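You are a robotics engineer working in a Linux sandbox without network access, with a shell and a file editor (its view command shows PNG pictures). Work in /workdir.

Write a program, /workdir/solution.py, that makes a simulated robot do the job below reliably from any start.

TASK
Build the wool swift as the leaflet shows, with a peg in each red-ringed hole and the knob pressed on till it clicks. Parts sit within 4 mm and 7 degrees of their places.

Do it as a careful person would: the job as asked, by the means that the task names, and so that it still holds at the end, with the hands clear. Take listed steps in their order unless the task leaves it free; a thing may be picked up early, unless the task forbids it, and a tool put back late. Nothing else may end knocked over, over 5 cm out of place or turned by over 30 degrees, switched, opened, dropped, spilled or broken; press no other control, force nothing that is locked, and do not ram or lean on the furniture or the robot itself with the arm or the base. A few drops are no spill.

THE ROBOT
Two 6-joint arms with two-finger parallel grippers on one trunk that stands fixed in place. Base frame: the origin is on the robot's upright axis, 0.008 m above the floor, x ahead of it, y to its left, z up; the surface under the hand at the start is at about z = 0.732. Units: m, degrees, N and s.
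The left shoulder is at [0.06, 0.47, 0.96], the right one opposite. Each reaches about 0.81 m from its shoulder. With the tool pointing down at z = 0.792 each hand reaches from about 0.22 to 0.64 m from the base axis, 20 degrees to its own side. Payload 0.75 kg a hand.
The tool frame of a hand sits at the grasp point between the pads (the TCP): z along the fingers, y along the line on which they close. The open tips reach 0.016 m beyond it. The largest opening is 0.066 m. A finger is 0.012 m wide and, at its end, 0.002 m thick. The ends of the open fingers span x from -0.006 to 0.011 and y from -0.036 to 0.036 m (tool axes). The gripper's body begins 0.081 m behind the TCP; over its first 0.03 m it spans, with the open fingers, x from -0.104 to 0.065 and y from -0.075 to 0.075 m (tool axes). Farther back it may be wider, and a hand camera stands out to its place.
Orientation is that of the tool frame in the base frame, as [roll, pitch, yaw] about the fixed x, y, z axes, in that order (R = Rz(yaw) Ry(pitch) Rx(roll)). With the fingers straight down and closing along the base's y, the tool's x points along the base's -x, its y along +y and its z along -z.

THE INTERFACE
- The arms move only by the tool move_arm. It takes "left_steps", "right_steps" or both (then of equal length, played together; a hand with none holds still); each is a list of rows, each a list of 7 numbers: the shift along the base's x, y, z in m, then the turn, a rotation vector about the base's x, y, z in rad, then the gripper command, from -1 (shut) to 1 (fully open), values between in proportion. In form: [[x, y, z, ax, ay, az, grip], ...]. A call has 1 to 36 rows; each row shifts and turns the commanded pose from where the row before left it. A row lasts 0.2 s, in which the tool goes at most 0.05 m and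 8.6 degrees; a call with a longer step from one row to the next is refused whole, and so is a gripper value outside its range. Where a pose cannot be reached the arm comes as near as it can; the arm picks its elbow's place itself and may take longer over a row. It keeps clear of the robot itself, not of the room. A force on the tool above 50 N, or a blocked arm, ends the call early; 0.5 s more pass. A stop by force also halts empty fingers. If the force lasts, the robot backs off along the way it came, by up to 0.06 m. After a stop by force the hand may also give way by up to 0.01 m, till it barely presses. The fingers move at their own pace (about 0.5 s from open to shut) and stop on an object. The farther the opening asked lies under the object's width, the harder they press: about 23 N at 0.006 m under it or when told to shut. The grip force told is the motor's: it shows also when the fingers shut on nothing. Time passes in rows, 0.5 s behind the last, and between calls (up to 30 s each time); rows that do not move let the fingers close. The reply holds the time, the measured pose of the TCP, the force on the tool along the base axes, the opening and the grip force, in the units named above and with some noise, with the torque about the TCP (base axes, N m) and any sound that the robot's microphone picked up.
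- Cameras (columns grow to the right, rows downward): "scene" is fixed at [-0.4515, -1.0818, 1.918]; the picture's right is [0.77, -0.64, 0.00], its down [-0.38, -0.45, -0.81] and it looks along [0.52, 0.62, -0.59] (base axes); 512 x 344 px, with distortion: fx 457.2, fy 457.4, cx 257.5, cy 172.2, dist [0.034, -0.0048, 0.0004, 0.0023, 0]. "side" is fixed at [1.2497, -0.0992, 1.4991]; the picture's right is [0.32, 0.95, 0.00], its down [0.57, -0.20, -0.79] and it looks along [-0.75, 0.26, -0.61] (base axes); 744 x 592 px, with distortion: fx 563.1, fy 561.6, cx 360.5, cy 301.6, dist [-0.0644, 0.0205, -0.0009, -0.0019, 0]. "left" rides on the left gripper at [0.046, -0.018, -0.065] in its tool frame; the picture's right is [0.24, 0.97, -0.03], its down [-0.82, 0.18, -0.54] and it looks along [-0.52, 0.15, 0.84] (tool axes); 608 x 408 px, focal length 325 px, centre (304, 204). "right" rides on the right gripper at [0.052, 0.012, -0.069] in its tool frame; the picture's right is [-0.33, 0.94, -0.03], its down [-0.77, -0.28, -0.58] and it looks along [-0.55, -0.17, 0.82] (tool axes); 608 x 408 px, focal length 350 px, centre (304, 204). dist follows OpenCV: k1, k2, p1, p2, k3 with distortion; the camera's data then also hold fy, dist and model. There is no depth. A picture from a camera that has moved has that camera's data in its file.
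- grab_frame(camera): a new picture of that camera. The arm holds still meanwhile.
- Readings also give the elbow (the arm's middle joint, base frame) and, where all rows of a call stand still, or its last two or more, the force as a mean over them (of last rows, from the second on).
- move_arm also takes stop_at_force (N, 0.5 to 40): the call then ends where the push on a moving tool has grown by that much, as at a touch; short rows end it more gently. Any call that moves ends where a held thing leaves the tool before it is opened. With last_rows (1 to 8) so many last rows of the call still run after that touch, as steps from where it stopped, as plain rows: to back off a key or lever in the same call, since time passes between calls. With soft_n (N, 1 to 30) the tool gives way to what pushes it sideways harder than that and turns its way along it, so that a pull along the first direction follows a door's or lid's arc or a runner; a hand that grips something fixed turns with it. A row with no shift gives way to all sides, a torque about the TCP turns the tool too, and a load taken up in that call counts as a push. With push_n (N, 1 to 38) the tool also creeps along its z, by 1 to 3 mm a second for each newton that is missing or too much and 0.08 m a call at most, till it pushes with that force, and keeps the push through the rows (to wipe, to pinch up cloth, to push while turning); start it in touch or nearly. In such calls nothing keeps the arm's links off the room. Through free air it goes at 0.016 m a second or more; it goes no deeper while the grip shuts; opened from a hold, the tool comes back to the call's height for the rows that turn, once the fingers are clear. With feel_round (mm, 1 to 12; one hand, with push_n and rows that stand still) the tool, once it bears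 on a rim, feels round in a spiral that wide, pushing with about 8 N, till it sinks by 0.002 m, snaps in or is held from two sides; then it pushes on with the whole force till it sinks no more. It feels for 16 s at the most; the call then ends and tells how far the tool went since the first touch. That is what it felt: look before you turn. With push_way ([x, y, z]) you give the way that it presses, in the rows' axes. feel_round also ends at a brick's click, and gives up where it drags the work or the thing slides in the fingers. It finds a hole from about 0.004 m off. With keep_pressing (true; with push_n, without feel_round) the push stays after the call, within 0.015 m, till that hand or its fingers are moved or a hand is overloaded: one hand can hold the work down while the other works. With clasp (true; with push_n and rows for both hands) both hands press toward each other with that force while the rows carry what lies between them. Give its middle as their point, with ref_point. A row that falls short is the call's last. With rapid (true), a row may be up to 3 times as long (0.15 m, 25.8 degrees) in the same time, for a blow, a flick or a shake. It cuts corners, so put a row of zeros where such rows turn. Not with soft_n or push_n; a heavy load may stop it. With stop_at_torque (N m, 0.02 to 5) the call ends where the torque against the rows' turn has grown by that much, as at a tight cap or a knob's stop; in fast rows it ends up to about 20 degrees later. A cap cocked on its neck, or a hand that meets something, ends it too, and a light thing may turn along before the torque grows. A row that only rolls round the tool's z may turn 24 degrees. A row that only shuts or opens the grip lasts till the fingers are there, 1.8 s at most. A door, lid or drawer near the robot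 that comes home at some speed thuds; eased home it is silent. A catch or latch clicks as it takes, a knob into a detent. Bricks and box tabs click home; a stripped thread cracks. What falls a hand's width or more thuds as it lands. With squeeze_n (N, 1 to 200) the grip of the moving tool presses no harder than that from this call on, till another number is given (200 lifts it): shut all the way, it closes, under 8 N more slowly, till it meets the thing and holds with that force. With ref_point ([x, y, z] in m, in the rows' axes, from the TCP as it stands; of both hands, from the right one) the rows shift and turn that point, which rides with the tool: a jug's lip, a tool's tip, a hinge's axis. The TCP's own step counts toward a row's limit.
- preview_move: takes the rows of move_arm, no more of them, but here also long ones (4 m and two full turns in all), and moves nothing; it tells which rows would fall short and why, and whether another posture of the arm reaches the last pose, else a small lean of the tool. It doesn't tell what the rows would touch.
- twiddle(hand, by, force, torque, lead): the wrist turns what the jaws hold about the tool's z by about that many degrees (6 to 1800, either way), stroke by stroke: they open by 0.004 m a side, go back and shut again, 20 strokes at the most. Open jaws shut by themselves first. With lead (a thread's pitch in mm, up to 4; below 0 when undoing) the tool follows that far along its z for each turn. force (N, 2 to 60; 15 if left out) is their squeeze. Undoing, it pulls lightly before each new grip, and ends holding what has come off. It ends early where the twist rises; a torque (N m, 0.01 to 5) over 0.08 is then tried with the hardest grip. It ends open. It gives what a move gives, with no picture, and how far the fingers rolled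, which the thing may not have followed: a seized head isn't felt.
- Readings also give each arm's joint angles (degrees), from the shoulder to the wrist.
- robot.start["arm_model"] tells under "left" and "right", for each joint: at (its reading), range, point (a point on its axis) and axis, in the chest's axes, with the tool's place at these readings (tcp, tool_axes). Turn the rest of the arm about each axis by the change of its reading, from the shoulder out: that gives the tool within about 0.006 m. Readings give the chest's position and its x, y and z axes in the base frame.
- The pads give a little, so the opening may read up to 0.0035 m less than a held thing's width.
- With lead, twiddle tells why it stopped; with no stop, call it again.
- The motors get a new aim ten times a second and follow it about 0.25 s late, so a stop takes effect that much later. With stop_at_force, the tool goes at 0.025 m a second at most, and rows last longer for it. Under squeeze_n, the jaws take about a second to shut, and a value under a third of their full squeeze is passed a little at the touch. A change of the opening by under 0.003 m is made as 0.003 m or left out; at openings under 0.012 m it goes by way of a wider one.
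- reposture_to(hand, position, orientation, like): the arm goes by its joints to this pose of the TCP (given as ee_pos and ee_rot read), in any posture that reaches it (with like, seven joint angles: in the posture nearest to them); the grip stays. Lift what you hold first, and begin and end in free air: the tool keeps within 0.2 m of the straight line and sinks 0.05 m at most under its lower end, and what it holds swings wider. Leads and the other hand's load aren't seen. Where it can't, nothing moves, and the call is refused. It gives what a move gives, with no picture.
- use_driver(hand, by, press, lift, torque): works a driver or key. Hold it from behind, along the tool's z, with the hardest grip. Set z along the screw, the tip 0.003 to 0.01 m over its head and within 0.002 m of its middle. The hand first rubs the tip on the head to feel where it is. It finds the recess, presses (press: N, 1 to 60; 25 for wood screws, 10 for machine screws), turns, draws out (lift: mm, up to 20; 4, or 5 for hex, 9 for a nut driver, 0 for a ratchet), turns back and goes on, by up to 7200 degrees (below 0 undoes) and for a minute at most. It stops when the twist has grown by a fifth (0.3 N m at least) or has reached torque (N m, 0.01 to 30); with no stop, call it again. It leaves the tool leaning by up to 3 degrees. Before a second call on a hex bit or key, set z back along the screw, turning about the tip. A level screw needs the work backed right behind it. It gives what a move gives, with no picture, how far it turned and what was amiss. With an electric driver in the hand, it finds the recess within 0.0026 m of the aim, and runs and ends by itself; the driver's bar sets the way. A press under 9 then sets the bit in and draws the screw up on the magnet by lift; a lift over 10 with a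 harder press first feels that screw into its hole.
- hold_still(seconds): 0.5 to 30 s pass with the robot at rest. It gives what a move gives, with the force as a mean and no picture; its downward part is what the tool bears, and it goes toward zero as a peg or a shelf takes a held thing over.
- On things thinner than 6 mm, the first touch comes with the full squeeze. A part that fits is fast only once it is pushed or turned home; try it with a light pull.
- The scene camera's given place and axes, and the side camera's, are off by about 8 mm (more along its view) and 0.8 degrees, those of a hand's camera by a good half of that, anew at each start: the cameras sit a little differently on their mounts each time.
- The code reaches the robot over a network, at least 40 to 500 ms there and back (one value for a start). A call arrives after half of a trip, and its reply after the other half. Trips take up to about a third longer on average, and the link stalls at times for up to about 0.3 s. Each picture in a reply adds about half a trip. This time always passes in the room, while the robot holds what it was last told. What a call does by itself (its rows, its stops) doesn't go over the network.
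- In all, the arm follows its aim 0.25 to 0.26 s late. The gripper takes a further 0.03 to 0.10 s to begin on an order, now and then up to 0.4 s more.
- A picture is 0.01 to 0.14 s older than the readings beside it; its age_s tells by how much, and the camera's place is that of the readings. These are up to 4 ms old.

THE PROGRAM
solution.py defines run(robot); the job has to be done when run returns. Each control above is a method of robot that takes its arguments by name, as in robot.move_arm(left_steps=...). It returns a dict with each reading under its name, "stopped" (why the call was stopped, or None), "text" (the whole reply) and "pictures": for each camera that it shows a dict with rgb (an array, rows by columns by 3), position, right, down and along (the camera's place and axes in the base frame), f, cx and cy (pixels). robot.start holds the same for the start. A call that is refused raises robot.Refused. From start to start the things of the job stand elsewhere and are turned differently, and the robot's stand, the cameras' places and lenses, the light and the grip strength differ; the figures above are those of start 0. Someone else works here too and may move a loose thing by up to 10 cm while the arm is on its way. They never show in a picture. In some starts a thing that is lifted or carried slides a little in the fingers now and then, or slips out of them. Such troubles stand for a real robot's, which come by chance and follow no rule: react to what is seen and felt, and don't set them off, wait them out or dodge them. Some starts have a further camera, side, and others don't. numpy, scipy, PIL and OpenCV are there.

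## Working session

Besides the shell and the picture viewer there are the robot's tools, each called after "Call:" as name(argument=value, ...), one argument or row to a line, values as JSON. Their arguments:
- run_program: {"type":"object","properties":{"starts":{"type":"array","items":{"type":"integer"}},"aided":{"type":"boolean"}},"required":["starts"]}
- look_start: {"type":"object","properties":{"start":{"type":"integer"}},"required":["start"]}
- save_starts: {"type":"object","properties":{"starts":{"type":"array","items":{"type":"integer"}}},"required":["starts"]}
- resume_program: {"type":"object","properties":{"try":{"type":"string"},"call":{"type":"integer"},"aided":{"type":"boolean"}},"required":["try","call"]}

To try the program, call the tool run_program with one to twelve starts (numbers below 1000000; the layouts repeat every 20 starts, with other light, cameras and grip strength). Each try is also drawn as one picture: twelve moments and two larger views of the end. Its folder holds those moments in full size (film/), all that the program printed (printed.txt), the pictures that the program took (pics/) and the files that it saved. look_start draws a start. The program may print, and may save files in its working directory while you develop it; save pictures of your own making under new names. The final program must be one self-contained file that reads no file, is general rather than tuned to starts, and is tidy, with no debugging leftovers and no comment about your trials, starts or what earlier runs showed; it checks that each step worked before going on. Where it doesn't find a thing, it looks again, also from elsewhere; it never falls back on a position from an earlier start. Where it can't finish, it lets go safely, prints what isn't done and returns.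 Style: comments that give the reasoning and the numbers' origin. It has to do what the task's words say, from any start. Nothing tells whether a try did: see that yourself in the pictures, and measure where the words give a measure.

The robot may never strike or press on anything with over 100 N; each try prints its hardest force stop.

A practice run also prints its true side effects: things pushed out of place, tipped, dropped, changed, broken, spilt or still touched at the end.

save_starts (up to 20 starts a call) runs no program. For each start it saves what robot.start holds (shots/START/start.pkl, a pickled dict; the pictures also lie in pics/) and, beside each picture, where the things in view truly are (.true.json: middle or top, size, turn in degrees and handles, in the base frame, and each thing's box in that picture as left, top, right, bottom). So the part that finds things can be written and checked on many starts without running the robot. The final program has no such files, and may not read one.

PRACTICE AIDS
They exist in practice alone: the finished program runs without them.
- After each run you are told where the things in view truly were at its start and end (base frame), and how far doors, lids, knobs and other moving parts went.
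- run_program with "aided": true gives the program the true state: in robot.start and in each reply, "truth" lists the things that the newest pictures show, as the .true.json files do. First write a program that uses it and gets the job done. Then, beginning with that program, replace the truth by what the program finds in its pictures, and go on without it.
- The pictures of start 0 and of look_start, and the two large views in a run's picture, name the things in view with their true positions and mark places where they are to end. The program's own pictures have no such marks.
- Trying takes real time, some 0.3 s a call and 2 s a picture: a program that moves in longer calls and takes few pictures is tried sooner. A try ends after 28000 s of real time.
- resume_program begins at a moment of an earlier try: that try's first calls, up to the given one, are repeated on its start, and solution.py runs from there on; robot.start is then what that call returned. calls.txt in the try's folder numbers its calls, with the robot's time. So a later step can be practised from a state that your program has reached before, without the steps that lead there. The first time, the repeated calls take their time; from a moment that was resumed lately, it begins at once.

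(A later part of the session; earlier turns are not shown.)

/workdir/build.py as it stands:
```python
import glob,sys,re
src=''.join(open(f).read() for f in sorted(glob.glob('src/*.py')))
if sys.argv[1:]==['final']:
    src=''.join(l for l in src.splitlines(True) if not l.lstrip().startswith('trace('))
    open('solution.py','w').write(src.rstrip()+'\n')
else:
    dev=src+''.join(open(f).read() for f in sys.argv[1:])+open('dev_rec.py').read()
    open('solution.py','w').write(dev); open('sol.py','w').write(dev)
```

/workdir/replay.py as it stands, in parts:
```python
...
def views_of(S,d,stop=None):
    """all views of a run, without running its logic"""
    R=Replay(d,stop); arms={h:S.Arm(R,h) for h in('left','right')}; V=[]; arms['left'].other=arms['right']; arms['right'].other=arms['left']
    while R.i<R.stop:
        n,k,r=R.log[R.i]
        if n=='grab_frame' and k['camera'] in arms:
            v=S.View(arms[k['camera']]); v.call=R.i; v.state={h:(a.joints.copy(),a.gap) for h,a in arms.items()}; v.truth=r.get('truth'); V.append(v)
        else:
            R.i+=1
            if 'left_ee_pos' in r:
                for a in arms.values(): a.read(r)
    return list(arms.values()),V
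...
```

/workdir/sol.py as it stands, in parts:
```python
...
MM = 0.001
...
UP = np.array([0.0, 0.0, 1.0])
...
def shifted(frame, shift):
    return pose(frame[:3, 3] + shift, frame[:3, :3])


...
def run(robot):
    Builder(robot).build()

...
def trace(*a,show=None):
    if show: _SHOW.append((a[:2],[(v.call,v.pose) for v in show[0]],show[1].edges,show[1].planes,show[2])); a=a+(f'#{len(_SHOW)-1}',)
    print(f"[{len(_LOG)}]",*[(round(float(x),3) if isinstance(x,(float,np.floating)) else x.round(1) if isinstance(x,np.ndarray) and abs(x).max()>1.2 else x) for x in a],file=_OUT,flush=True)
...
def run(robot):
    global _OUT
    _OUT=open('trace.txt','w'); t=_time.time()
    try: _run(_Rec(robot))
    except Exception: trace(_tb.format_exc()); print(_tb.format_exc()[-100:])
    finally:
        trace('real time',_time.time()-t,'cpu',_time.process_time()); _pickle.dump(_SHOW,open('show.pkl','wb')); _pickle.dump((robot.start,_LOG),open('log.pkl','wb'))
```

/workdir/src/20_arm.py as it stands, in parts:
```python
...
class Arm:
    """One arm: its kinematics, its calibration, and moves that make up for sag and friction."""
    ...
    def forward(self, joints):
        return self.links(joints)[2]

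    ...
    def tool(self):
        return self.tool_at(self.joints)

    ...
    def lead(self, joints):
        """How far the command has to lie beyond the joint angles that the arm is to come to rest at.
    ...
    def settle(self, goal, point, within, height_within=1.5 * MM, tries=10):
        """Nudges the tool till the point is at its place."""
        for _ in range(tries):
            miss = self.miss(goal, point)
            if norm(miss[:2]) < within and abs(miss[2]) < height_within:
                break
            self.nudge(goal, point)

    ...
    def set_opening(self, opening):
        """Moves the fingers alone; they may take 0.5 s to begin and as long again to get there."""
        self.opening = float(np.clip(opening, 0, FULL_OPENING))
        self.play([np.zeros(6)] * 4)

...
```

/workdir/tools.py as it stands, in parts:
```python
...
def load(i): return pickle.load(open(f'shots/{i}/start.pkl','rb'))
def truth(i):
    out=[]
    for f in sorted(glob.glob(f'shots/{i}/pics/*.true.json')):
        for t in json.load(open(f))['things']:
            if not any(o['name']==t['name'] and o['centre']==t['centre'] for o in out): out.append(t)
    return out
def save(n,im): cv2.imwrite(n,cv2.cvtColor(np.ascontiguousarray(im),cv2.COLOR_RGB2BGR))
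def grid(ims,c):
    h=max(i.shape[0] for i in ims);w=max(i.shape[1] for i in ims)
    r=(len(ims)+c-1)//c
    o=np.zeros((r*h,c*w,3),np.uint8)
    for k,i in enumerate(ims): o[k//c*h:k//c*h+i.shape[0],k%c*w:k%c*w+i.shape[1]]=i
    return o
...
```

View /workdir/runs/010_start0/film.png

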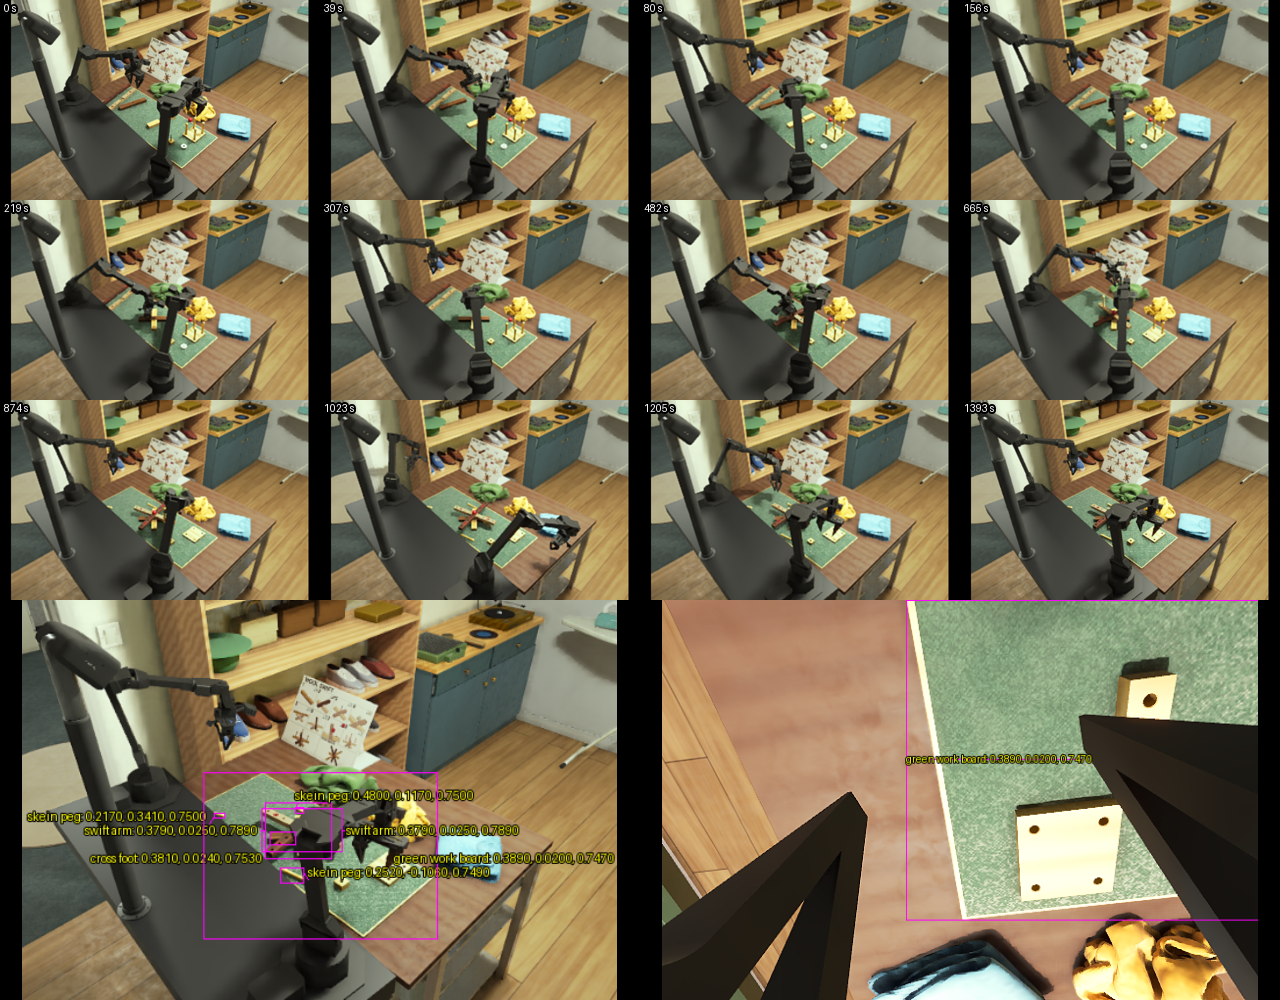

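```bash
cd /workdir && export OMP_NUM_THREADS=1; awk -F'[][]' '$2>=368 && $2<=383 || $2>=399 && $2<=422 || $2>=516 && $2<=542' runs/010_start0/trace.txt | cut -c1-130; python - <<'E'
import pickle,numpy as np
for run,lo,hi in(('010_start0',395,560),('010_start25',420,600)):
    st,log=pickle.load(open(f'runs/{run}/log.pkl','rb')); last=None; print(run)
    for i in range(lo,hi):
        n,k,r=log[i]
        if n=='grab_frame':
            t=[(x['name'][-3:],[round(c*1000) for c in x['centre']]) for x in r.get('truth') or [] if 'peg' in x['name'] and x['centre'][1]>-.15]
            if t and t!=last and i>(500 if run[-2:]=='t0' else 515): print(i,k['camera'],t)
            last=t
E
python show.py 010_start0 c516-545
```

```text
[368] refit light arm support 0.602 0.503 moved [-0.285  0.59  -0.402] tilt 0.379 doubt 0.21 #69
[368] refit dark arm support 0.546 0.415 moved [-0.113  0.572 -0.22 ] tilt 0.315 doubt 0.199 #70
[368] refit knob support 0.716 0.622 moved [ 0.587 -0.056  0.406] tilt 0.943 doubt 0.23 #71
[368] seated? knob [ 0.214 -0.106  0.6  ] tilt 0.943 turn 38.198
[368] press left [54.1 44.3 64.1  2.2 60.5 -8. ] 170.0
[374]    sink 0 2.314 [ 0.104 -0.496] [-0.2, 0.7, 3.3]
[375]    sink 0 -0.281 [-0.074 -0.612] [-8.3, 12.1, 2.7]
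[376]    sink 0 -0.581 [-0.173 -0.412] [-7.2, 10.4, 5.6]
[377]    sink 3 -0.21 [-0.712  0.799] [-0.9, 0.4, 7.5]
[378]    sink 6 -0.303 [-0.703  0.67 ] [5.3, -6.8, 7.5]
[379]    sink 9 -0.596 [ 0.007 -0.052] [7.6, -8.7, 7.7]
[380]    sink 12 -1.556 [ 0.8 -1.4] [8.3, -9.4, 10.7]
[381] REPLY move_arm None ['heard: snap']
[381]    sink 15 -2.068 [ 1.4 -0.9] [-6.1, 7.8, 13.7]
[399] hold peg 4 support 0.549 state [ 0.143 -0.062  0.013  0.76  -0.078 -0.448  0.   ] doubt 0.408 #77
[399] refit light arm support 0.564 0.397 moved [-0.208 -0.016  0.26 ] tilt 0.547 doubt 0.224 #78
[399] refit dark arm support 0.592 0.465 moved [-0.5 -1.6  0. ] tilt 0.302 doubt 1.078 #79
[411]    sink 0 14.794 [-0.7 -2.4] [1.1, 1.5, 2.3]
[412]    sink 0 7.575 [1.2 1.7] [2.5, 5.1, 2.8]
[414]    sink 0 6.576 [-1.2  0.7] [-1.5, -4.1, 2.6]
[416]    sink 0 4.576 [-0.929 -0.465] [1.4, 2.2, 3.9]
[417]    sink 0 -0.835 [0.636 0.744] [-5.8, -10.6, 0.9]
[422] refit light arm support 0.592 0.418 moved [ 0.111 -0.188  0.081] tilt 0.968 doubt 0.42 #80
[422] refit dark arm support 0.594 0.475 moved [-0.048 -0.397 -0.319] tilt 0.382 doubt 1.278 #81
[422] refit peg 4 support 0.514 0.365 moved [-0.274 -0.059  1.163] tilt 0.374 doubt 0.347 #82
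[422] seated? peg 4 [-0.186  0.157  0.15 ] tilt 0.374 turn 53.998
[516] put [50.5 31.4 87.1 -9.1 55.5 55.5]
[520] hold peg 2 support 0.593 state [ 1.5 -0.1 -0.2 -1.2 -1.8  0.2  0. ] doubt 0.409 #110
[520] refit light arm support 0.597 0.398 moved [-0.164 -0.216 -0.016] tilt 0.635 doubt 0.55 #111
[520] refit dark arm support 0.598 0.399 moved [0.291 0.196 0.142] tilt 0.561 doubt 0.534 #112
[522]    sink 0 11.634 [0.14  0.774] [-7.4, -7.3, 0.8]
[523]    sink 0 9.231 [0.042 0.185] [-6.9, -7.4, 1.2]
[524]    sink 0 8.421 [-1.9 -1.5] [0.1, 0.5, 3.4]
[526]    sink 0 5.94 [0.138 1.003] [1.2, 0.6, 3.4]
[527]    sink 0 2.641 [1.3 0.5] [-0.4, -1.4, 2.8]
[528]    sink 0 -1.847 [1.6 1.2] [-6.3, -7.9, 2.0]
[530] REPLY move_arm None ['heard: thud']
[533] refit light arm support 0.044 0.023 moved [1.6 1.7 0.2] tilt 1.47 doubt 1.209 #113
[533] refit dark arm support 0.056 0.017 moved [0.  0.7 1.5] tilt 1.142 doubt 1.219 #114
[533] refit peg 2 support 0.101 0.017 moved [ 0.3 -1.5  0.5] tilt 0.956 doubt 0.469 #115
[538] refit peg 2 support 0.075 0.021 moved [-2.3  0.7  0.6] tilt 1.823 doubt 0.637 #116
010_start0
517 right [('peg', [499, 1, 839]), ('peg', [392, -107, 863]), ('peg', [392, 110, 838]), ('peg', [283, 2, 838])]
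531 right [('peg', [480, 117, 750]), ('peg', [425, -78, 762]), ('peg', [217, 341, 750]), ('peg', [246, -108, 750])]
010_start25
536 right [('peg', [402, 167, 850]), ('peg', [338, 29, 875]), ('peg', [489, 102, 818]), ('peg', [481, -32, 850])]
552 right [('peg', [402, 168, 850]), ('peg', [340, 30, 849]), ('peg', [489, 102, 818]), ('peg', [479, -32, 850])]
```

View /workdir/v/a.png

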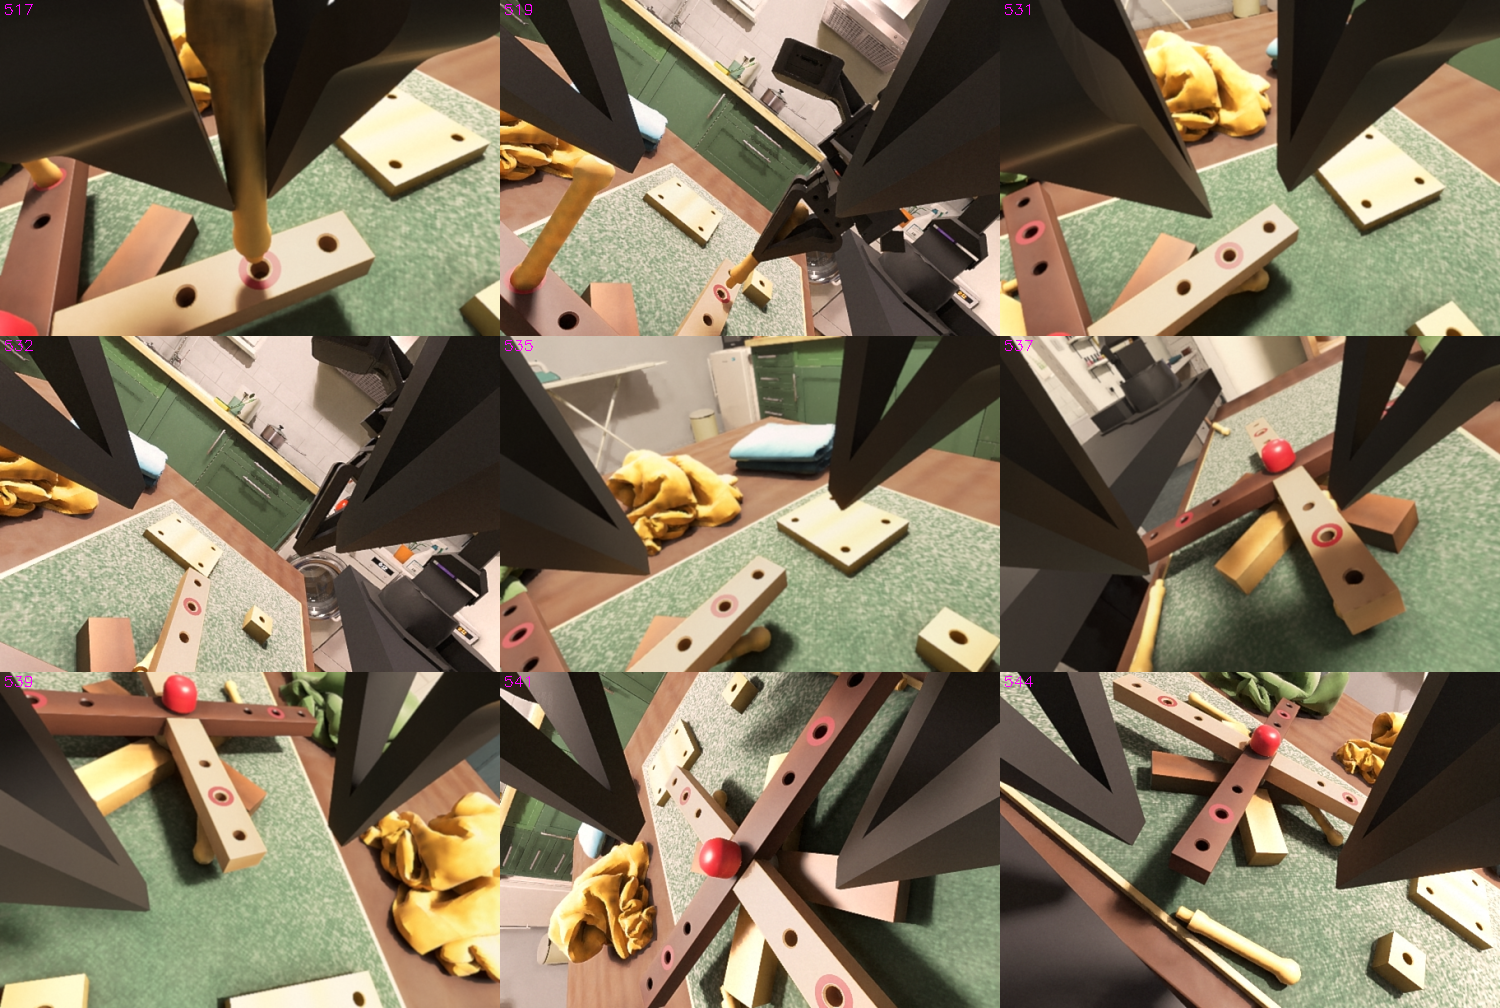

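```bash
cd /workdir && cat > tr.py <<'E'
# tr.py run lo hi [name]: readings and truth by call
import pickle,numpy as np,sys
run,lo,hi=sys.argv[1],int(sys.argv[2]),int(sys.argv[3]); names=sys.argv[4].split(',') if len(sys.argv)>4 else ['peg']; moves=len(sys.argv)<6
st,log=pickle.load(open(f'runs/{run}/log.pkl','rb'))
for i in range(lo,min(hi,len(log))):
    n,k,r=log[i]
    if n=='grab_frame':
        t=[(x['name'][-4:],[round(c*1000) for c in x['centre']],x.get('turn')) for x in r.get('truth') or [] if any(m in x['name'] for m in names)]
        if t or moves: print(i,k['camera'],*t)
    elif moves:
        h='left' if 'left_steps' in k else 'right'; s=np.array(k[h+'_steps'])
        print(i,h,'t',r['t'],len(s),(s[:,:3].sum(0)*1000).round(1),np.degrees(s[:,3:6].sum(0)).round(1),round(s[-1,6],2),'->',r[h+'_ee_pos'],r[h+'_ee_rot'],r[h+'_contact_force'],r[h+'_finger_gap'],r.get('heard') or '')
E
python tr.py 010_start0 520 533; python tr.py 010_start25 421 540 peg x | cut -c1-200; python - <<'E'
import pickle
st,log=pickle.load(open('/workdir/runs/010_start0/log.pkl','rb'))
for x in log[517][2]['truth']: print({k:v for k,v in x.items() if k!='box'})
E
```

```text
520 right t 756.3 2 [ 4.   1.3 -5.1] [-0.9  1.7  0. ] -1.0 -> [0.3954, -0.1068, 0.8603] [-179.0, 8.1, -179.9] [-7.9, -8.5, 0.1] 0.0111 
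521 right t 757.1 1 [ 0.5  0.7 -4. ] [ 0.1 -0.1 -0. ] -1.0 -> [0.3954, -0.1073, 0.8571] [-178.7, 7.9, -179.9] [-7.4, -7.3, 0.8] 0.0111 
522 right t 757.9 1 [ 0.1  0.8 -3.1] [ 0.  0. -0.] -1.0 -> [0.3955, -0.1067, 0.8547] [-178.7, 7.9, -179.9] [-6.9, -7.4, 1.2] 0.0111 
523 right t 758.7 1 [-0.7 -0.8 -3.7] [-0.2  0.2 -0.1] -1.0 -> [0.3973, -0.1055, 0.8539] [-179.2, 8.1, -179.9] [0.1, 0.5, 3.4] 0.0111 
524 right t 759.4 1 [-2.  -1.6  8.1] [ 0.2 -0.2  0. ] -1.0 -> [0.3961, -0.1071, 0.8536] [-178.8, 7.9, -180.0] [3.1, 4.9, -0.3] 0.0111 
525 right t 760.2 1 [ -1.1   0.1 -12. ] [-0.7  0.5  0.1] -1.0 -> [0.3955, -0.1076, 0.8514] [-178.8, 7.8, -179.9] [1.2, 0.6, 3.4] 0.0111 
526 right t 761.0 1 [ 0.3  1.  -2.1] [ 0.1 -0.1  0.1] -1.0 -> [0.3944, -0.107, 0.8481] [-178.7, 7.7, -180.0] [-0.4, -1.4, 2.8] 0.0111 
527 right t 761.7 1 [ 1.4  0.5 -2.5] [ 0.  -0.2  0. ] -1.0 -> [0.3943, -0.1074, 0.8436] [-178.4, 7.5, -179.9] [-6.3, -7.9, 2.0] 0.0111 
528 right t 762.7 2 [-2.  -2.6 -1.8] [-0.5  0.6 -0.1] -1.0 -> [0.3944, -0.1073, 0.8433] [-178.5, 7.5, -179.9] [-1.5, -3.1, 1.0] 0.0111 
529 right t 764.7 4 [0. 0. 0.] [0. 0. 0.] -0.2 -> [0.3945, -0.1073, 0.8433] [-178.5, 7.5, -179.9] [2.7, 3.3, 0.7] 0.0261 thud
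530 right t 767.1 9 [  1.5   1.5 103.9] [ 1.7 -1.3  0.1] -0.2 -> [0.3946, -0.1077, 0.925] [-177.9, 7.1, 180.0] [-0.4, 0.3, -6.1] 0.0261 
531 right (' peg', [480, 117, 750], None) (' peg', [425, -78, 762], None) (' peg', [217, 341, 750], None) (' peg', [246, -108, 750], None)
532 left (' peg', [480, 117, 750], None) (' peg', [425, -78, 762], None) (' peg', [217, 341, 750], None) (' peg', [246, -108, 750], None)
439 right (' peg', [508, -215, 806], None) (' peg', [584, -216, 806], None) (' peg', [540, 108, 850], None) (' peg', [582, -283, 806], None)
440 left (' peg', [508, -215, 806], None) (' peg', [584, -216, 806], None) (' peg', [540, 108, 850], None) (' peg', [582, -283, 806], None)
443 left (' peg', [508, -215, 806], None) (' peg', [584, -216, 806], None) (' peg', [540, 108, 850], None) (' peg', [582, -283, 806], None)
445 left (' peg', [508, -215, 806], None) (' peg', [584, -216, 806], None) (' peg', [540, 108, 850], None) (' peg', [582, -283, 806], None)
447 right (' peg', [508, -215, 806], None) (' peg', [584, -216, 806], None) (' peg', [540, 108, 850], None) (' peg', [582, -283, 806], None)
449 right (' peg', [508, -215, 806], None) (' peg', [584, -216, 806], None) (' peg', [540, 108, 850], None) (' peg', [582, -283, 806], None)
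452 right (' peg', [508, -215, 806], None) (' peg', [584, -216, 806], None) (' peg', [540, 108, 850], None) (' peg', [582, -283, 806], None)
458 right (' peg', [508, -215, 806], None) (' peg', [584, -216, 806], None) (' peg', [540, 108, 850], None) (' peg', [582, -283, 806], None)
462 right (' peg', [402, 167, 873], None) (' peg', [584, -216, 806], None) (' peg', [540, 108, 850], None) (' peg', [582, -283, 806], None)
464 left (' peg', [402, 167, 873], None) (' peg', [584, -216, 806], None) (' peg', [540, 108, 850], None) (' peg', [582, -283, 806], None)
479 right (' peg', [404, 168, 850], None) (' peg', [584, -216, 806], None) (' peg', [489, 101, 818], None) (' peg', [582, -283, 806], None)
480 left (' peg', [404, 168, 850], None) (' peg', [584, -216, 806], None) (' peg', [489, 101, 818], None) (' peg', [582, -283, 806], None)
483 right (' peg', [404, 168, 850], None) (' peg', [584, -216, 806], None) (' peg', [489, 101, 818], None) (' peg', [582, -283, 806], None)
485 right (' peg', [404, 168, 850], None) (' peg', [584, -216, 806], None) (' peg', [489, 101, 818], None) (' peg', [582, -283, 806], None)
487 right (' peg', [404, 168, 850], None) (' peg', [584, -216, 806], None) (' peg', [489, 101, 818], None) (' peg', [582, -283, 806], None)
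491 right (' peg', [404, 168, 850], None) (' peg', [584, -216, 806], None) (' peg', [489, 101, 818], None) (' peg', [582, -283, 806], None)
495 right (' peg', [404, 168, 850], None) (' peg', [584, -216, 806], None) (' peg', [489, 101, 818], None) (' peg', [482, -38, 879], None)
497 left (' peg', [404, 168, 850], None) (' peg', [584, -216, 806], None) (' peg', [489, 101, 818], None) (' peg', [482, -38, 878], None)
514 right (' peg', [402, 167, 850], None) (' peg', [584, -216, 806], None) (' peg', [489, 102, 818], None) (' peg', [481, -32, 850], None)
515 left (' peg', [402, 167, 850], None) (' peg', [584, -216, 806], None) (' peg', [489, 102, 818], None) (' peg', [481, -32, 850], None)
518 right (' peg', [402, 167, 850], None) (' peg', [584, -216, 806], None) (' peg', [489, 102, 818], None) (' peg', [481, -32, 850], None)
520 right (' peg', [402, 167, 850], None) (' peg', [584, -216, 806], None) (' peg', [489, 102, 818], None) (' peg', [481, -32, 850], None)
522 right (' peg', [402, 167, 850], None) (' peg', [584, -216, 806], None) (' peg', [489, 102, 818], None) (' peg', [481, -32, 850], None)
528 right (' peg', [402, 167, 850], None) (' peg', [584, -216, 806], None) (' peg', [489, 102, 818], None) (' peg', [481, -32, 850], None)
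536 right (' peg', [402, 167, 850], None) (' peg', [338, 29, 875], None) (' peg', [489, 102, 818], None) (' peg', [481, -32, 850], None)
538 left (' peg', [402, 167, 850], None) (' peg', [338, 29, 875], None) (' peg', [489, 102, 818], None) (' peg', [481, -32, 850], None)
{'name': 'swift foot', 'centre': [0.394, 0.001, 0.753], 'size': [0.211, 0.034, 0.023], 'yaw': 50.0, 'tilt': 0, 'foot_top_z': [0.741, 0.764]}
{'name': 'cross foot', 'centre': [0.393, 0.001, 0.753], 'size': [0.211, 0.034, 0.023], 'yaw': 140.0, 'tilt': 0, 'foot_top_z': [0.741, 0.764]}
{'name': 'steel spindle', 'centre': [0.393, 0.001, 0.778], 'size': [0.01, 0.01, 0.066], 'yaw': 149.0, 'tilt': 2, 'foot_top_z': [0.745, 0.811]}
{'name': 'nylon bush', 'centre': [0.393, 0.001, 0.772], 'size': [0.036, 0.036, 0.015], 'yaw': 17.0, 'tilt': 0, 'foot_top_z': [0.764, 0.779]}
{'name': 'swift arm', 'centre': [0.392, 0.001, 0.789], 'size': [0.321, 0.029, 0.019], 'yaw': 90.0, 'tilt': 0, 'foot_top_z': [0.779, 0.799]}
{'name': 'swift arm', 'centre': [0.392, 0.001, 0.789], 'size': [0.321, 0.029, 0.019], 'yaw': 0.0, 'tilt': 0, 'foot_top_z': [0.778, 0.8]}
{'name': 'skein peg', 'centre': [0.499, 0.001, 0.839], 'size': [0.018, 0.018, 0.104], 'yaw': 160.0, 'tilt': 0, 'foot_top_z': [0.787, 0.891]}
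{'name': 'skein peg', 'centre': [0.392, -0.107, 0.863], 'size': [0.018, 0.018, 0.104], 'yaw': 83.0, 'tilt': 2, 'foot_top_z': [0.811, 0.916]}
{'name': 'skein peg', 'centre': [0.392, 0.11, 0.838], 'size': [0.018, 0.018, 0.104], 'yaw': -78.0, 'tilt': 0, 'foot_top_z': [0.786, 0.891]}
{'name': 'skein peg', 'centre': [0.283, 0.002, 0.838], 'size': [0.018, 0.018, 0.104], 'yaw': 92.0, 'tilt': 0, 'foot_top_z': [0.785, 0.89]}
{'name': 'red knob', 'centre': [0.392, 0.001, 0.813], 'size': [0.029, 0.029, 0.024], 'yaw': -71.0, 'tilt': 2, 'foot_top_z': [0.8, 0.825]}
{'name': 'green work board', 'centre': [0.389, 0.02, 0.747], 'size': [0.843, 0.345, 0.031], 'yaw': -85.0, 'tilt': 0, 'foot_top_z': [0.732, 0.762]}
{'name': 'yellow long-sleeved top', 'centre': [0.7, -0.129, 0.761], 'corners': [[0.635, -0.039, 0.735], [0.621, -0.203, 0.741], [0.771, -0.215, 0.739], [0.789, -0.076, 0.783]], 'top_z': 0.831, 'own_corners': [[0.673, -0.212, 0.733], [0.618, -0.075, 0.735], [0.686, -0.034, 0.742], [0.72, -0.124, 0.735]], 'lies_open': 0.17, 'neck': [0.737, -0.098, 0.756]}
{'name': 'green shorts', 'centre': [0.679, 0.167, 0.764], 'corners': [[0.757, 0.3, 0.748], [0.598, 0.312, 0.775], [0.631, 0.068, 0.747], [0.788, 0.056, 0.741]], 'top_z': 0.827, 'own_corners': [[0.731, 0.132, 0.733], [0.701, 0.239, 0.733], [0.722, 0.258, 0.757], [0.774, 0.133, 0.736]], 'lies_open': 0.2, 'neck': [0.68, 0.253, 0.777]}
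```

```bash
cd /workdir && sed -n '527,532p' runs/010_start0/calls.txt | cut -c1-150; python tr.py 010_start25 464 480 | cut -c1-190; sed -i "s/x.get('turn')/x.get('tilt')/" tr.py; cat > exp4.py <<'E'
def tell(robot,cam):
    r=robot.grab_frame(camera=cam)
    trace(*[(x['name'][-4:],[round(c*1000) for c in x['centre']],x.get('tilt'),round(x.get('yaw',0))) for x in r.get('truth') or [] if x['name'].split()[0] in('swift','skein','red','steel')])
def run(robot):
    tell(robot,'right'); tell(robot,'left')
    for g in (6,9,12,15,18,22,26):
        r=robot.move_arm(right_steps=[[0,0,0,0,0,0,2*g/66-1]]*3); trace(g,r['right_finger_gap'],r['right_finger_force'],r['right_ee_pos']); tell(robot,'right')
E
python build.py exp4.py
```

```text
527 761.0 s move_arm
528 761.7 s move_arm
529 762.7 s move_arm
530 764.7 s move_arm
531 767.1 s move_arm
532 767.1 s grab_frame
464 left (' peg', [402, 167, 873], None) (' peg', [584, -216, 806], None) (' peg', [540, 108, 850], None) (' peg', [582, -283, 806], None)
465 right t 757.6 2 [ 1.   1.5 -5.9] [-0.6 -0.5  0.1] -1.0 -> [0.4121, 0.1534, 0.879] [171.0, 47.4, -145.3] [-9.4, -20.4, 1.0] 0.0108 
466 right t 758.5 1 [-1.   1.3 -0.7] [ 0.3 -0.   0.1] -1.0 -> [0.4124, 0.1536, 0.8785] [171.1, 47.4, -145.3] [-8.8, -21.1, 1.0] 0.0108 
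467 right t 759.4 1 [-1.1  1.4  4.8] [ 0.4 -0.1  0.1] -1.0 -> [0.4111, 0.1554, 0.8789] [170.7, 47.4, -145.5] [-5.3, -12.8, 1.1] 0.0108 
468 right t 760.5 1 [-0.3  0.1 12.6] [ 0.6 -0.4  0.1] -1.0 -> [0.4104, 0.1556, 0.879] [171.0, 47.3, -145.0] [3.2, 9.4, -1.8] 0.0108 
469 right t 761.4 1 [ -0.5  -1.5 -22.7] [-1.4  0.8  0. ] -1.0 -> [0.4108, 0.1558, 0.8788] [170.8, 47.6, -145.4] [-0.7, -3.1, 3.2] 0.0108 
470 right t 762.4 1 [-0.8 -0.9 -3.4] [-0.3  0.1 -0.1] -1.0 -> [0.4089, 0.155, 0.8736] [171.0, 47.3, -144.9] [-5.3, -11.4, 1.8] 0.0108 
471 right t 763.4 1 [2.7 1.2 3.3] [ 0.7 -0.3 -0.1] -1.0 -> [0.4089, 0.155, 0.8732] [170.9, 47.2, -145.0] [-2.7, -6.2, 2.6] 0.0108 
472 right t 764.4 1 [ 1.8 -0.3  0.5] [ 0.1 -0.1 -0.1] -1.0 -> [0.4097, 0.1551, 0.8737] [170.6, 47.4, -145.3] [-4.3, -8.8, 1.9] 0.0108 
473 right t 765.3 1 [ 0.6  0.  -2.9] [-0. -0. -0.] -1.0 -> [0.4103, 0.1547, 0.8695] [170.8, 47.2, -145.2] [-9.5, -19.5, 1.5] 0.0108 
474 right t 766.2 1 [ 0.3  0.4 -3.6] [-0.  0.  0.] -1.0 -> [0.4112, 0.155, 0.8677] [170.7, 47.3, -145.2] [-5.9, -11.4, 2.5] 0.0108 
475 right t 767.1 1 [-0.4  0.3 -2.4] [-0.   0.1  0. ] -1.0 -> [0.4113, 0.155, 0.8645] [170.8, 47.2, -145.1] [-7.9, -15.7, 3.1] 0.0108 
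476 right t 768.2 2 [-1.1 -1.1 -0.9] [-0.3 -0.   0.3] -1.0 -> [0.4118, 0.1552, 0.8651] [170.8, 47.5, -145.2] [-2.9, -5.2, 3.2] 0.0108 
477 right t 769.9 4 [0. 0. 0.] [0. 0. 0.] -0.2 -> [0.4119, 0.1545, 0.8635] [171.0, 47.2, -145.1] [-8.8, -20.1, 1.5] 0.0266 
478 right t 772.2 8 [ -2.7  -0.3 104.3] [ 1.9 -0.8  0.9] -0.2 -> [0.4119, 0.1557, 0.9326] [171.3, 46.8, -143.9] [-0.9, -2.9, -5.9] 0.0266 
479 right (' peg', [404, 168, 850], None) (' peg', [584, -216, 806], None) (' peg', [489, 101, 818], None) (' peg', [582, -283, 806], None)
```

Call:
resume_program(
  try="010_start0",
  call=529,
  aided=true,
)

```text
start 0: the program ran to its end; ended at 775 s after 16 calls; force stops 0; side effects: none; picture: runs/011_start0/film.png
truly, at the start (base frame, m): swift foot middle [0.421, -0.043, 0.753], turned -8.0 degrees; cross foot middle [0.384, 0.237, 0.753], turned 170.0 degrees; steel spindle middle [0.339, -0.23, 0.774], turned 174.0 degrees; nylon bush middle [0.373, -0.31, 0.749], turned -36.0 degrees; swift arm middle [0.35, 0.335, 0.751], turned -161.0 degrees; swift arm middle [0.366, 0.427, 0.751], turned -162.0 degrees; skein peg middle [0.456, -0.244, 0.794], turned -178.0 degrees; skein peg middle [0.532, -0.237, 0.794], turned 43.0 degrees; skein peg middle [0.462, -0.31, 0.794], turned -59.0 degrees; skein peg middle [0.538, -0.304, 0.794], turned 146.0 degrees; red knob middle [0.577, -0.16, 0.753], turned 172.0 degrees; green work board middle [0.389, 0.02, 0.747], turned -85.0 degrees; folded blue top middle [0.753, -0.386, 0.769]; yellow long-sleeved top middle [0.7, -0.129, 0.761], its own corners (two of the hem, then the upper outer ends) [[0.673, -0.212, 0.733], [0.618, -0.075, 0.735], [0.686, -0.034, 0.742], [0.72, -0.124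, 0.735]], the middle of its top edge [0.737, -0.098, 0.756], 17% lying open; folded blue top middle [0.753, -0.395, 0.744]
truly, at the end (base frame, m): swift foot middle [0.394, 0.001, 0.753], turned 50.0 degrees; cross foot middle [0.393, 0.001, 0.753], turned 140.0 degrees; steel spindle middle [0.394, 0.001, 0.778], turned 176.0 degrees; nylon bush middle [0.393, 0.001, 0.772], turned 28.0 degrees; swift arm middle [0.394, 0.001, 0.789], turned 144.0 degrees; swift arm middle [0.394, 0.002, 0.789], turned 54.0 degrees; skein peg middle [0.499, -0.038, 0.75], turned -179.0 degrees; skein peg middle [0.399, -0.184, 0.75], turned -69.0 degrees; skein peg middle [0.242, 0.043, 0.748], turned 117.0 degrees; skein peg middle [0.368, 0.109, 0.759], turned -32.0 degrees; red knob middle [0.394, 0.002, 0.813], turned -45.0 degrees; green work board middle [0.389, 0.02, 0.747], turned -85.0 degrees; yellow long-sleeved top middle [0.7, -0.129, 0.761], its own corners (two of the hem, then the upper outer ends) [[0.673, -0.212, 0.733], [0.618, -0.075, 0.735], [0.686, -0.034, 0.742], [0.72, -0.124, 0.735]], the middle of its top edge [0.737, -0.098, 0.756], 17% lying open; green shorts middle [0.679, 0.167, 0.764], its own corners (two of the hem, then the upper outer ends) [[0.731, 0.132, 0.733], [0.701, 0.239, 0.733], [0.722, 0.258, 0.757], [0.774, 0.133, 0.736]], the middle of its top edge [0.68, 0.253, 0.777], 20% lying open
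```

```bash
cd /workdir; cat runs/011_start0/trace.txt | tr -d "'," | cut -c1-360
```

```text
[1] (foot [394 1 753] 0 50) (ndle [393 1 778] 1 149) ( arm [392 0 789] 1 89) ( arm [392 0 789] 1 0) ( peg [500 -1 839] 1 160) ( peg [392 -108 837] 1 83) ( peg [394 107 841] 1 -79) ( peg [283 -1 838] 1 93) (knob [392 0 813] 1 -71)
[2] (foot [394 1 753] 0 50) (ndle [393 1 778] 1 149) ( arm [392 0 789] 1 89) ( arm [392 0 789] 1 0) ( peg [500 -1 839] 1 160) ( peg [392 -108 837] 1 83) ( peg [394 107 841] 1 -79) ( peg [283 -1 838] 1 93) (knob [392 0 813] 1 -71)
[3] 6 0.011 23.6 [0.3943 -0.1071 0.8431]
[4] (foot [394 1 753] 0 50) (ndle [393 1 778] 1 149) ( arm [392 0 789] 1 89) ( arm [392 0 789] 1 0) ( peg [500 -1 839] 1 160) ( peg [392 -108 837] 1 83) ( peg [394 107 841] 1 -79) ( peg [283 -1 838] 1 93) (knob [392 1 813] 1 -71)
[5] 9 0.012 8.2 [0.3944 -0.1071 0.8431]
[6] (foot [394 1 753] 0 50) (ndle [393 1 778] 1 149) ( arm [392 0 789] 1 89) ( arm [392 0 789] 1 0) ( peg [500 -1 839] 1 160) ( peg [392 -108 837] 1 83) ( peg [394 107 841] 1 -79) ( peg [283 -1 838] 1 93) (knob [392 1 813] 1 -71)
[7] 12 0.012 0.9 [0.3944 -0.107 0.8431]
[8] (foot [394 1 753] 0 50) (ndle [394 1 778] 1 176) ( arm [394 1 789] 0 145) ( arm [394 2 789] 0 54) ( peg [499 -38 750] 89 -179) ( peg [423 -104 825] 48 32) ( peg [263 41 837] 47 -17) ( peg [368 109 759] 102 -32) (knob [395 2 813] 1 -45)
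[9] 15 0.015 0.2 [0.3944 -0.107 0.8431]
[10] (foot [394 1 753] 0 50) (ndle [394 1 778] 1 176) ( arm [394 1 789] 0 145) ( arm [394 2 789] 0 54) ( peg [499 -38 750] 89 -179) ( peg [412 -104 803] 26 19) ( peg [242 43 748] 91 117) ( peg [368 109 759] 102 -32) (knob [394 2 813] 1 -45)
[11] 18 0.018 0.1 [0.3944 -0.107 0.8431]
[12] (foot [394 1 753] 0 50) (ndle [394 1 778] 1 176) ( arm [394 1 789] 0 144) ( arm [394 2 789] 0 54) ( peg [499 -38 750] 89 -179) ( peg [393 -172 750] 89 -68) ( peg [242 43 748] 91 117) ( peg [368 109 759] 102 -32) (knob [394 2 813] 1 -45)
[13] 22 0.022 0.0 [0.3944 -0.107 0.8431]
[14] (foot [394 1 753] 0 50) (ndle [394 1 778] 1 176) ( arm [394 1 789] 0 144) ( arm [394 2 789] 0 54) ( peg [499 -38 750] 89 -179) ( peg [399 -184 750] 89 -69) ( peg [242 43 748] 91 117) ( peg [368 109 759] 102 -32) (knob [394 2 813] 1 -45)
[15] 26 0.026 0.1 [0.3944 -0.107 0.8431]
[16] (foot [394 1 753] 0 50) (ndle [394 1 778] 1 176) ( arm [394 1 789] 0 144) ( arm [394 2 789] 0 54) ( peg [499 -38 750] 89 -179) ( peg [399 -184 750] 89 -69) ( peg [242 43 748] 91 117) ( peg [368 109 759] 102 -32) (knob [394 2 813] 1 -45)
[16] real time 29.797 cpu 0.893
```

```bash
cd /workdir && cat > exp4.py <<'E'
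def tell(robot,cam='right'):
    r=robot.grab_frame(camera=cam)
    trace(*[(x['name'][-4:],[round(c*1000) for c in x['centre']],x.get('tilt'),round(x.get('yaw',0))) for x in r.get('truth') or [] if x['name'].split()[0] in('swift','skein','steel')])
def arm_of(robot,name):
    class R: pass
    r=R(); r.start=dict(robot.start); r.start['pictures']=robot.grab_frame(camera=name)['pictures']; r.move_arm=robot.move_arm
    return Arm(r,name)
E
cat > exp5.py <<'E'
def run(robot):
    a=arm_of(robot,'right'); a.opening=0; a.heading[1]=1; a.command=a.forward(a.joints+a.lead(a.joints)); T=a.tool
    for dz in (2,4,6):
        a.settle(shifted(T,dz*MM*UP),np.array([0,0,.05]),.8*MM,1*MM,4); trace((a.tool[:3,3]-T[:3,3])/MM); tell(robot)
    a.set_opening(.026); tell(robot)
E
python build.py exp4.py exp5.py
```

```text
(no output)
```

Call:
resume_program(
  try="010_start0",
  call=529,
  aided=true,
)

```text
start 0: the program ran to its end; ended at 772 s after 15 calls; force stops 0; side effects: the hand isn't clear of swift peg2; picture: runs/012_start0/film.png
truly, at the start (base frame, m): swift foot middle [0.421, -0.043, 0.753], turned -8.0 degrees; cross foot middle [0.384, 0.237, 0.753], turned 170.0 degrees; steel spindle middle [0.339, -0.23, 0.774], turned 174.0 degrees; nylon bush middle [0.373, -0.31, 0.749], turned -36.0 degrees; swift arm middle [0.35, 0.335, 0.751], turned -161.0 degrees; swift arm middle [0.366, 0.427, 0.751], turned -162.0 degrees; skein peg middle [0.456, -0.244, 0.794], turned -178.0 degrees; skein peg middle [0.532, -0.237, 0.794], turned 43.0 degrees; skein peg middle [0.462, -0.31, 0.794], turned -59.0 degrees; skein peg middle [0.538, -0.304, 0.794], turned 146.0 degrees; red knob middle [0.577, -0.16, 0.753], turned 172.0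 degrees; green work board middle [0.389, 0.02, 0.747], turned -85.0 degrees; folded blue top middle [0.753, -0.386, 0.769]; yellow long-sleeved top middle [0.7, -0.129, 0.761], its own corners (two of the hem, then the upper outer ends) [[0.673, -0.212, 0.733], [0.618, -0.075, 0.735], [0.686, -0.034, 0.742], [0.72, -0.124, 0.735]], the middle of its top edge [0.737, -0.098, 0.756], 17% lying open; folded blue top middle [0.753, -0.395, 0.744]
truly, at the end (base frame, m): swift foot middle [0.394, 0.001, 0.753], turned 50.0 degrees; cross foot middle [0.393, 0.001, 0.753], turned 140.0 degrees; swift arm middle [0.392, 0.0, 0.789], turned 89.0 degrees; swift arm middle [0.392, 0.0, 0.789], turned -1.0 degrees; skein peg middle [0.5, -0.001, 0.839], turned 160.0 degrees; skein peg middle [0.391, -0.109, 0.838], turned 83.0 degrees; skein peg middle [0.394, 0.108, 0.838], turned -79.0 degrees; skein peg middle [0.283, 0.001, 0.838], turned 92.0 degrees; red knob middle [0.392, -0.001, 0.813], turned -71.0 degrees; green work board middle [0.389, 0.02, 0.747], turned -85.0 degrees; yellow long-sleeved top middle [0.7, -0.129, 0.761], its own corners (two of the hem, then the upper outer ends) [[0.673, -0.212, 0.733], [0.618, -0.075, 0.735], [0.686, -0.034, 0.742], [0.72, -0.124, 0.735]], the middle of its top edge [0.737, -0.098, 0.756], 17% lying open; green shorts middle [0.679, 0.167, 0.764], its own corners (two of the hem, then the upper outer ends) [[0.731, 0.132, 0.733], [0.701, 0.239, 0.733], [0.722, 0.258, 0.757], [0.774, 0.133, 0.736]], the middle of its top edge [0.68, 0.253, 0.777], 20% lying open
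```

```bash
cd /workdir; cat runs/012_start0/trace.txt | tr -d "'," | cut -c1-360
```

```text
[5] [0.2 0.3 2.2]
[6] (foot [394 1 753] 0 50) ( arm [393 0 789] 0 89) ( arm [392 0 789] 0 0) ( peg [500 -1 839] 0 160) ( peg [392 -107 839] 1 83) ( peg [394 109 838] 0 -79) ( peg [283 1 838] 0 92)
[9] [-0.6 -0.1  3.2]
[10] (foot [394 1 753] 0 50) ( arm [392 0 789] 0 89) ( arm [392 0 789] 0 0) ( peg [500 -1 839] 0 160) ( peg [391 -108 840] 2 83) ( peg [394 108 838] 0 -79) ( peg [283 1 838] 0 92)
[12] [-0.1 -0.5  6.2]
[13] (foot [394 1 753] 0 50) ( arm [392 0 789] 0 89) ( arm [392 0 789] 0 -1) ( peg [500 -1 839] 0 160) ( peg [392 -108 843] 1 83) ( peg [394 108 838] 0 -79) ( peg [283 1 838] 0 92)
[15] (foot [394 1 753] 0 50) ( arm [392 0 789] 0 89) ( arm [392 0 789] 0 -1) ( peg [500 -1 839] 0 160) ( peg [391 -109 838] 0 83) ( peg [394 108 838] 0 -79) ( peg [283 1 838] 0 92)
[15] real time 24.619 cpu 0.45
```

```bash
cd /workdir
export OMP_NUM_THREADS=1; python - <<'E'
import pickle,numpy as np, cv2
from tools import *
for run,cs in(('010_start0',(632,633,634,645)),('010_start25',(631,))):
    st,log=pickle.load(open(f'runs/{run}/log.pkl','rb'))
    for c in cs: r=log[c][2]; print(run,c,r['left_ee_pos'],r['left_ee_rot'],r['left_elbow'],r['left_joint angles'])
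ims=[]
for i in range(20):
    s=load(i); p=s['pictures']['scene']; im=np.array(p['rgb']).copy()
    b=[t for t in truth(i) if 'board' in t['name']][0]
    cv2.putText(im,f"{i} {b['centre'][:2]} {b['yaw']}",(3,20),0,.7,(255,0,255),2); ims.append(cv2.resize(im,(384,258),interpolation=cv2.INTER_AREA))
save('v/a.png',grid(ims,4))
E
```

```text
010_start0 632 [0.279, 0.6565, 0.846] [-136.5, -10.5, 135.3] [0.2189, 0.596, 1.188] [-38.5, 30.4, 0.0, 101.3, -2.9, 92.6, -78.0]
010_start0 633 [0.2789, 0.6613, 0.8475] [-141.1, -14.9, 136.6] [0.2152, 0.5879, 1.1959] [-37.3, 28.4, 0.0, 102.9, -5.6, 89.6, -73.4]
010_start0 634 [0.2787, 0.6605, 0.8473] [-141.0, -14.8, 136.6] [0.2152, 0.5879, 1.1959] [-37.3, 28.4, 0.0, 103.1, -5.5, 89.6, -73.4]
010_start0 645 [0.2749, 0.6432, 0.9045] [-149.6, -25.2, 147.9] [0.183, 0.552, 1.2268] [-33.6, 17.8, 0.0, 106.2, -7.3, 94.2, -56.8]
010_start25 631 [0.5647, 0.3017, 0.9023] [178.1, 11.2, -134.6] [0.272, 0.3822, 1.1631] [22.6, 37.3, 0.0, 65.1, -11.4, 75.5, 70.7]
```

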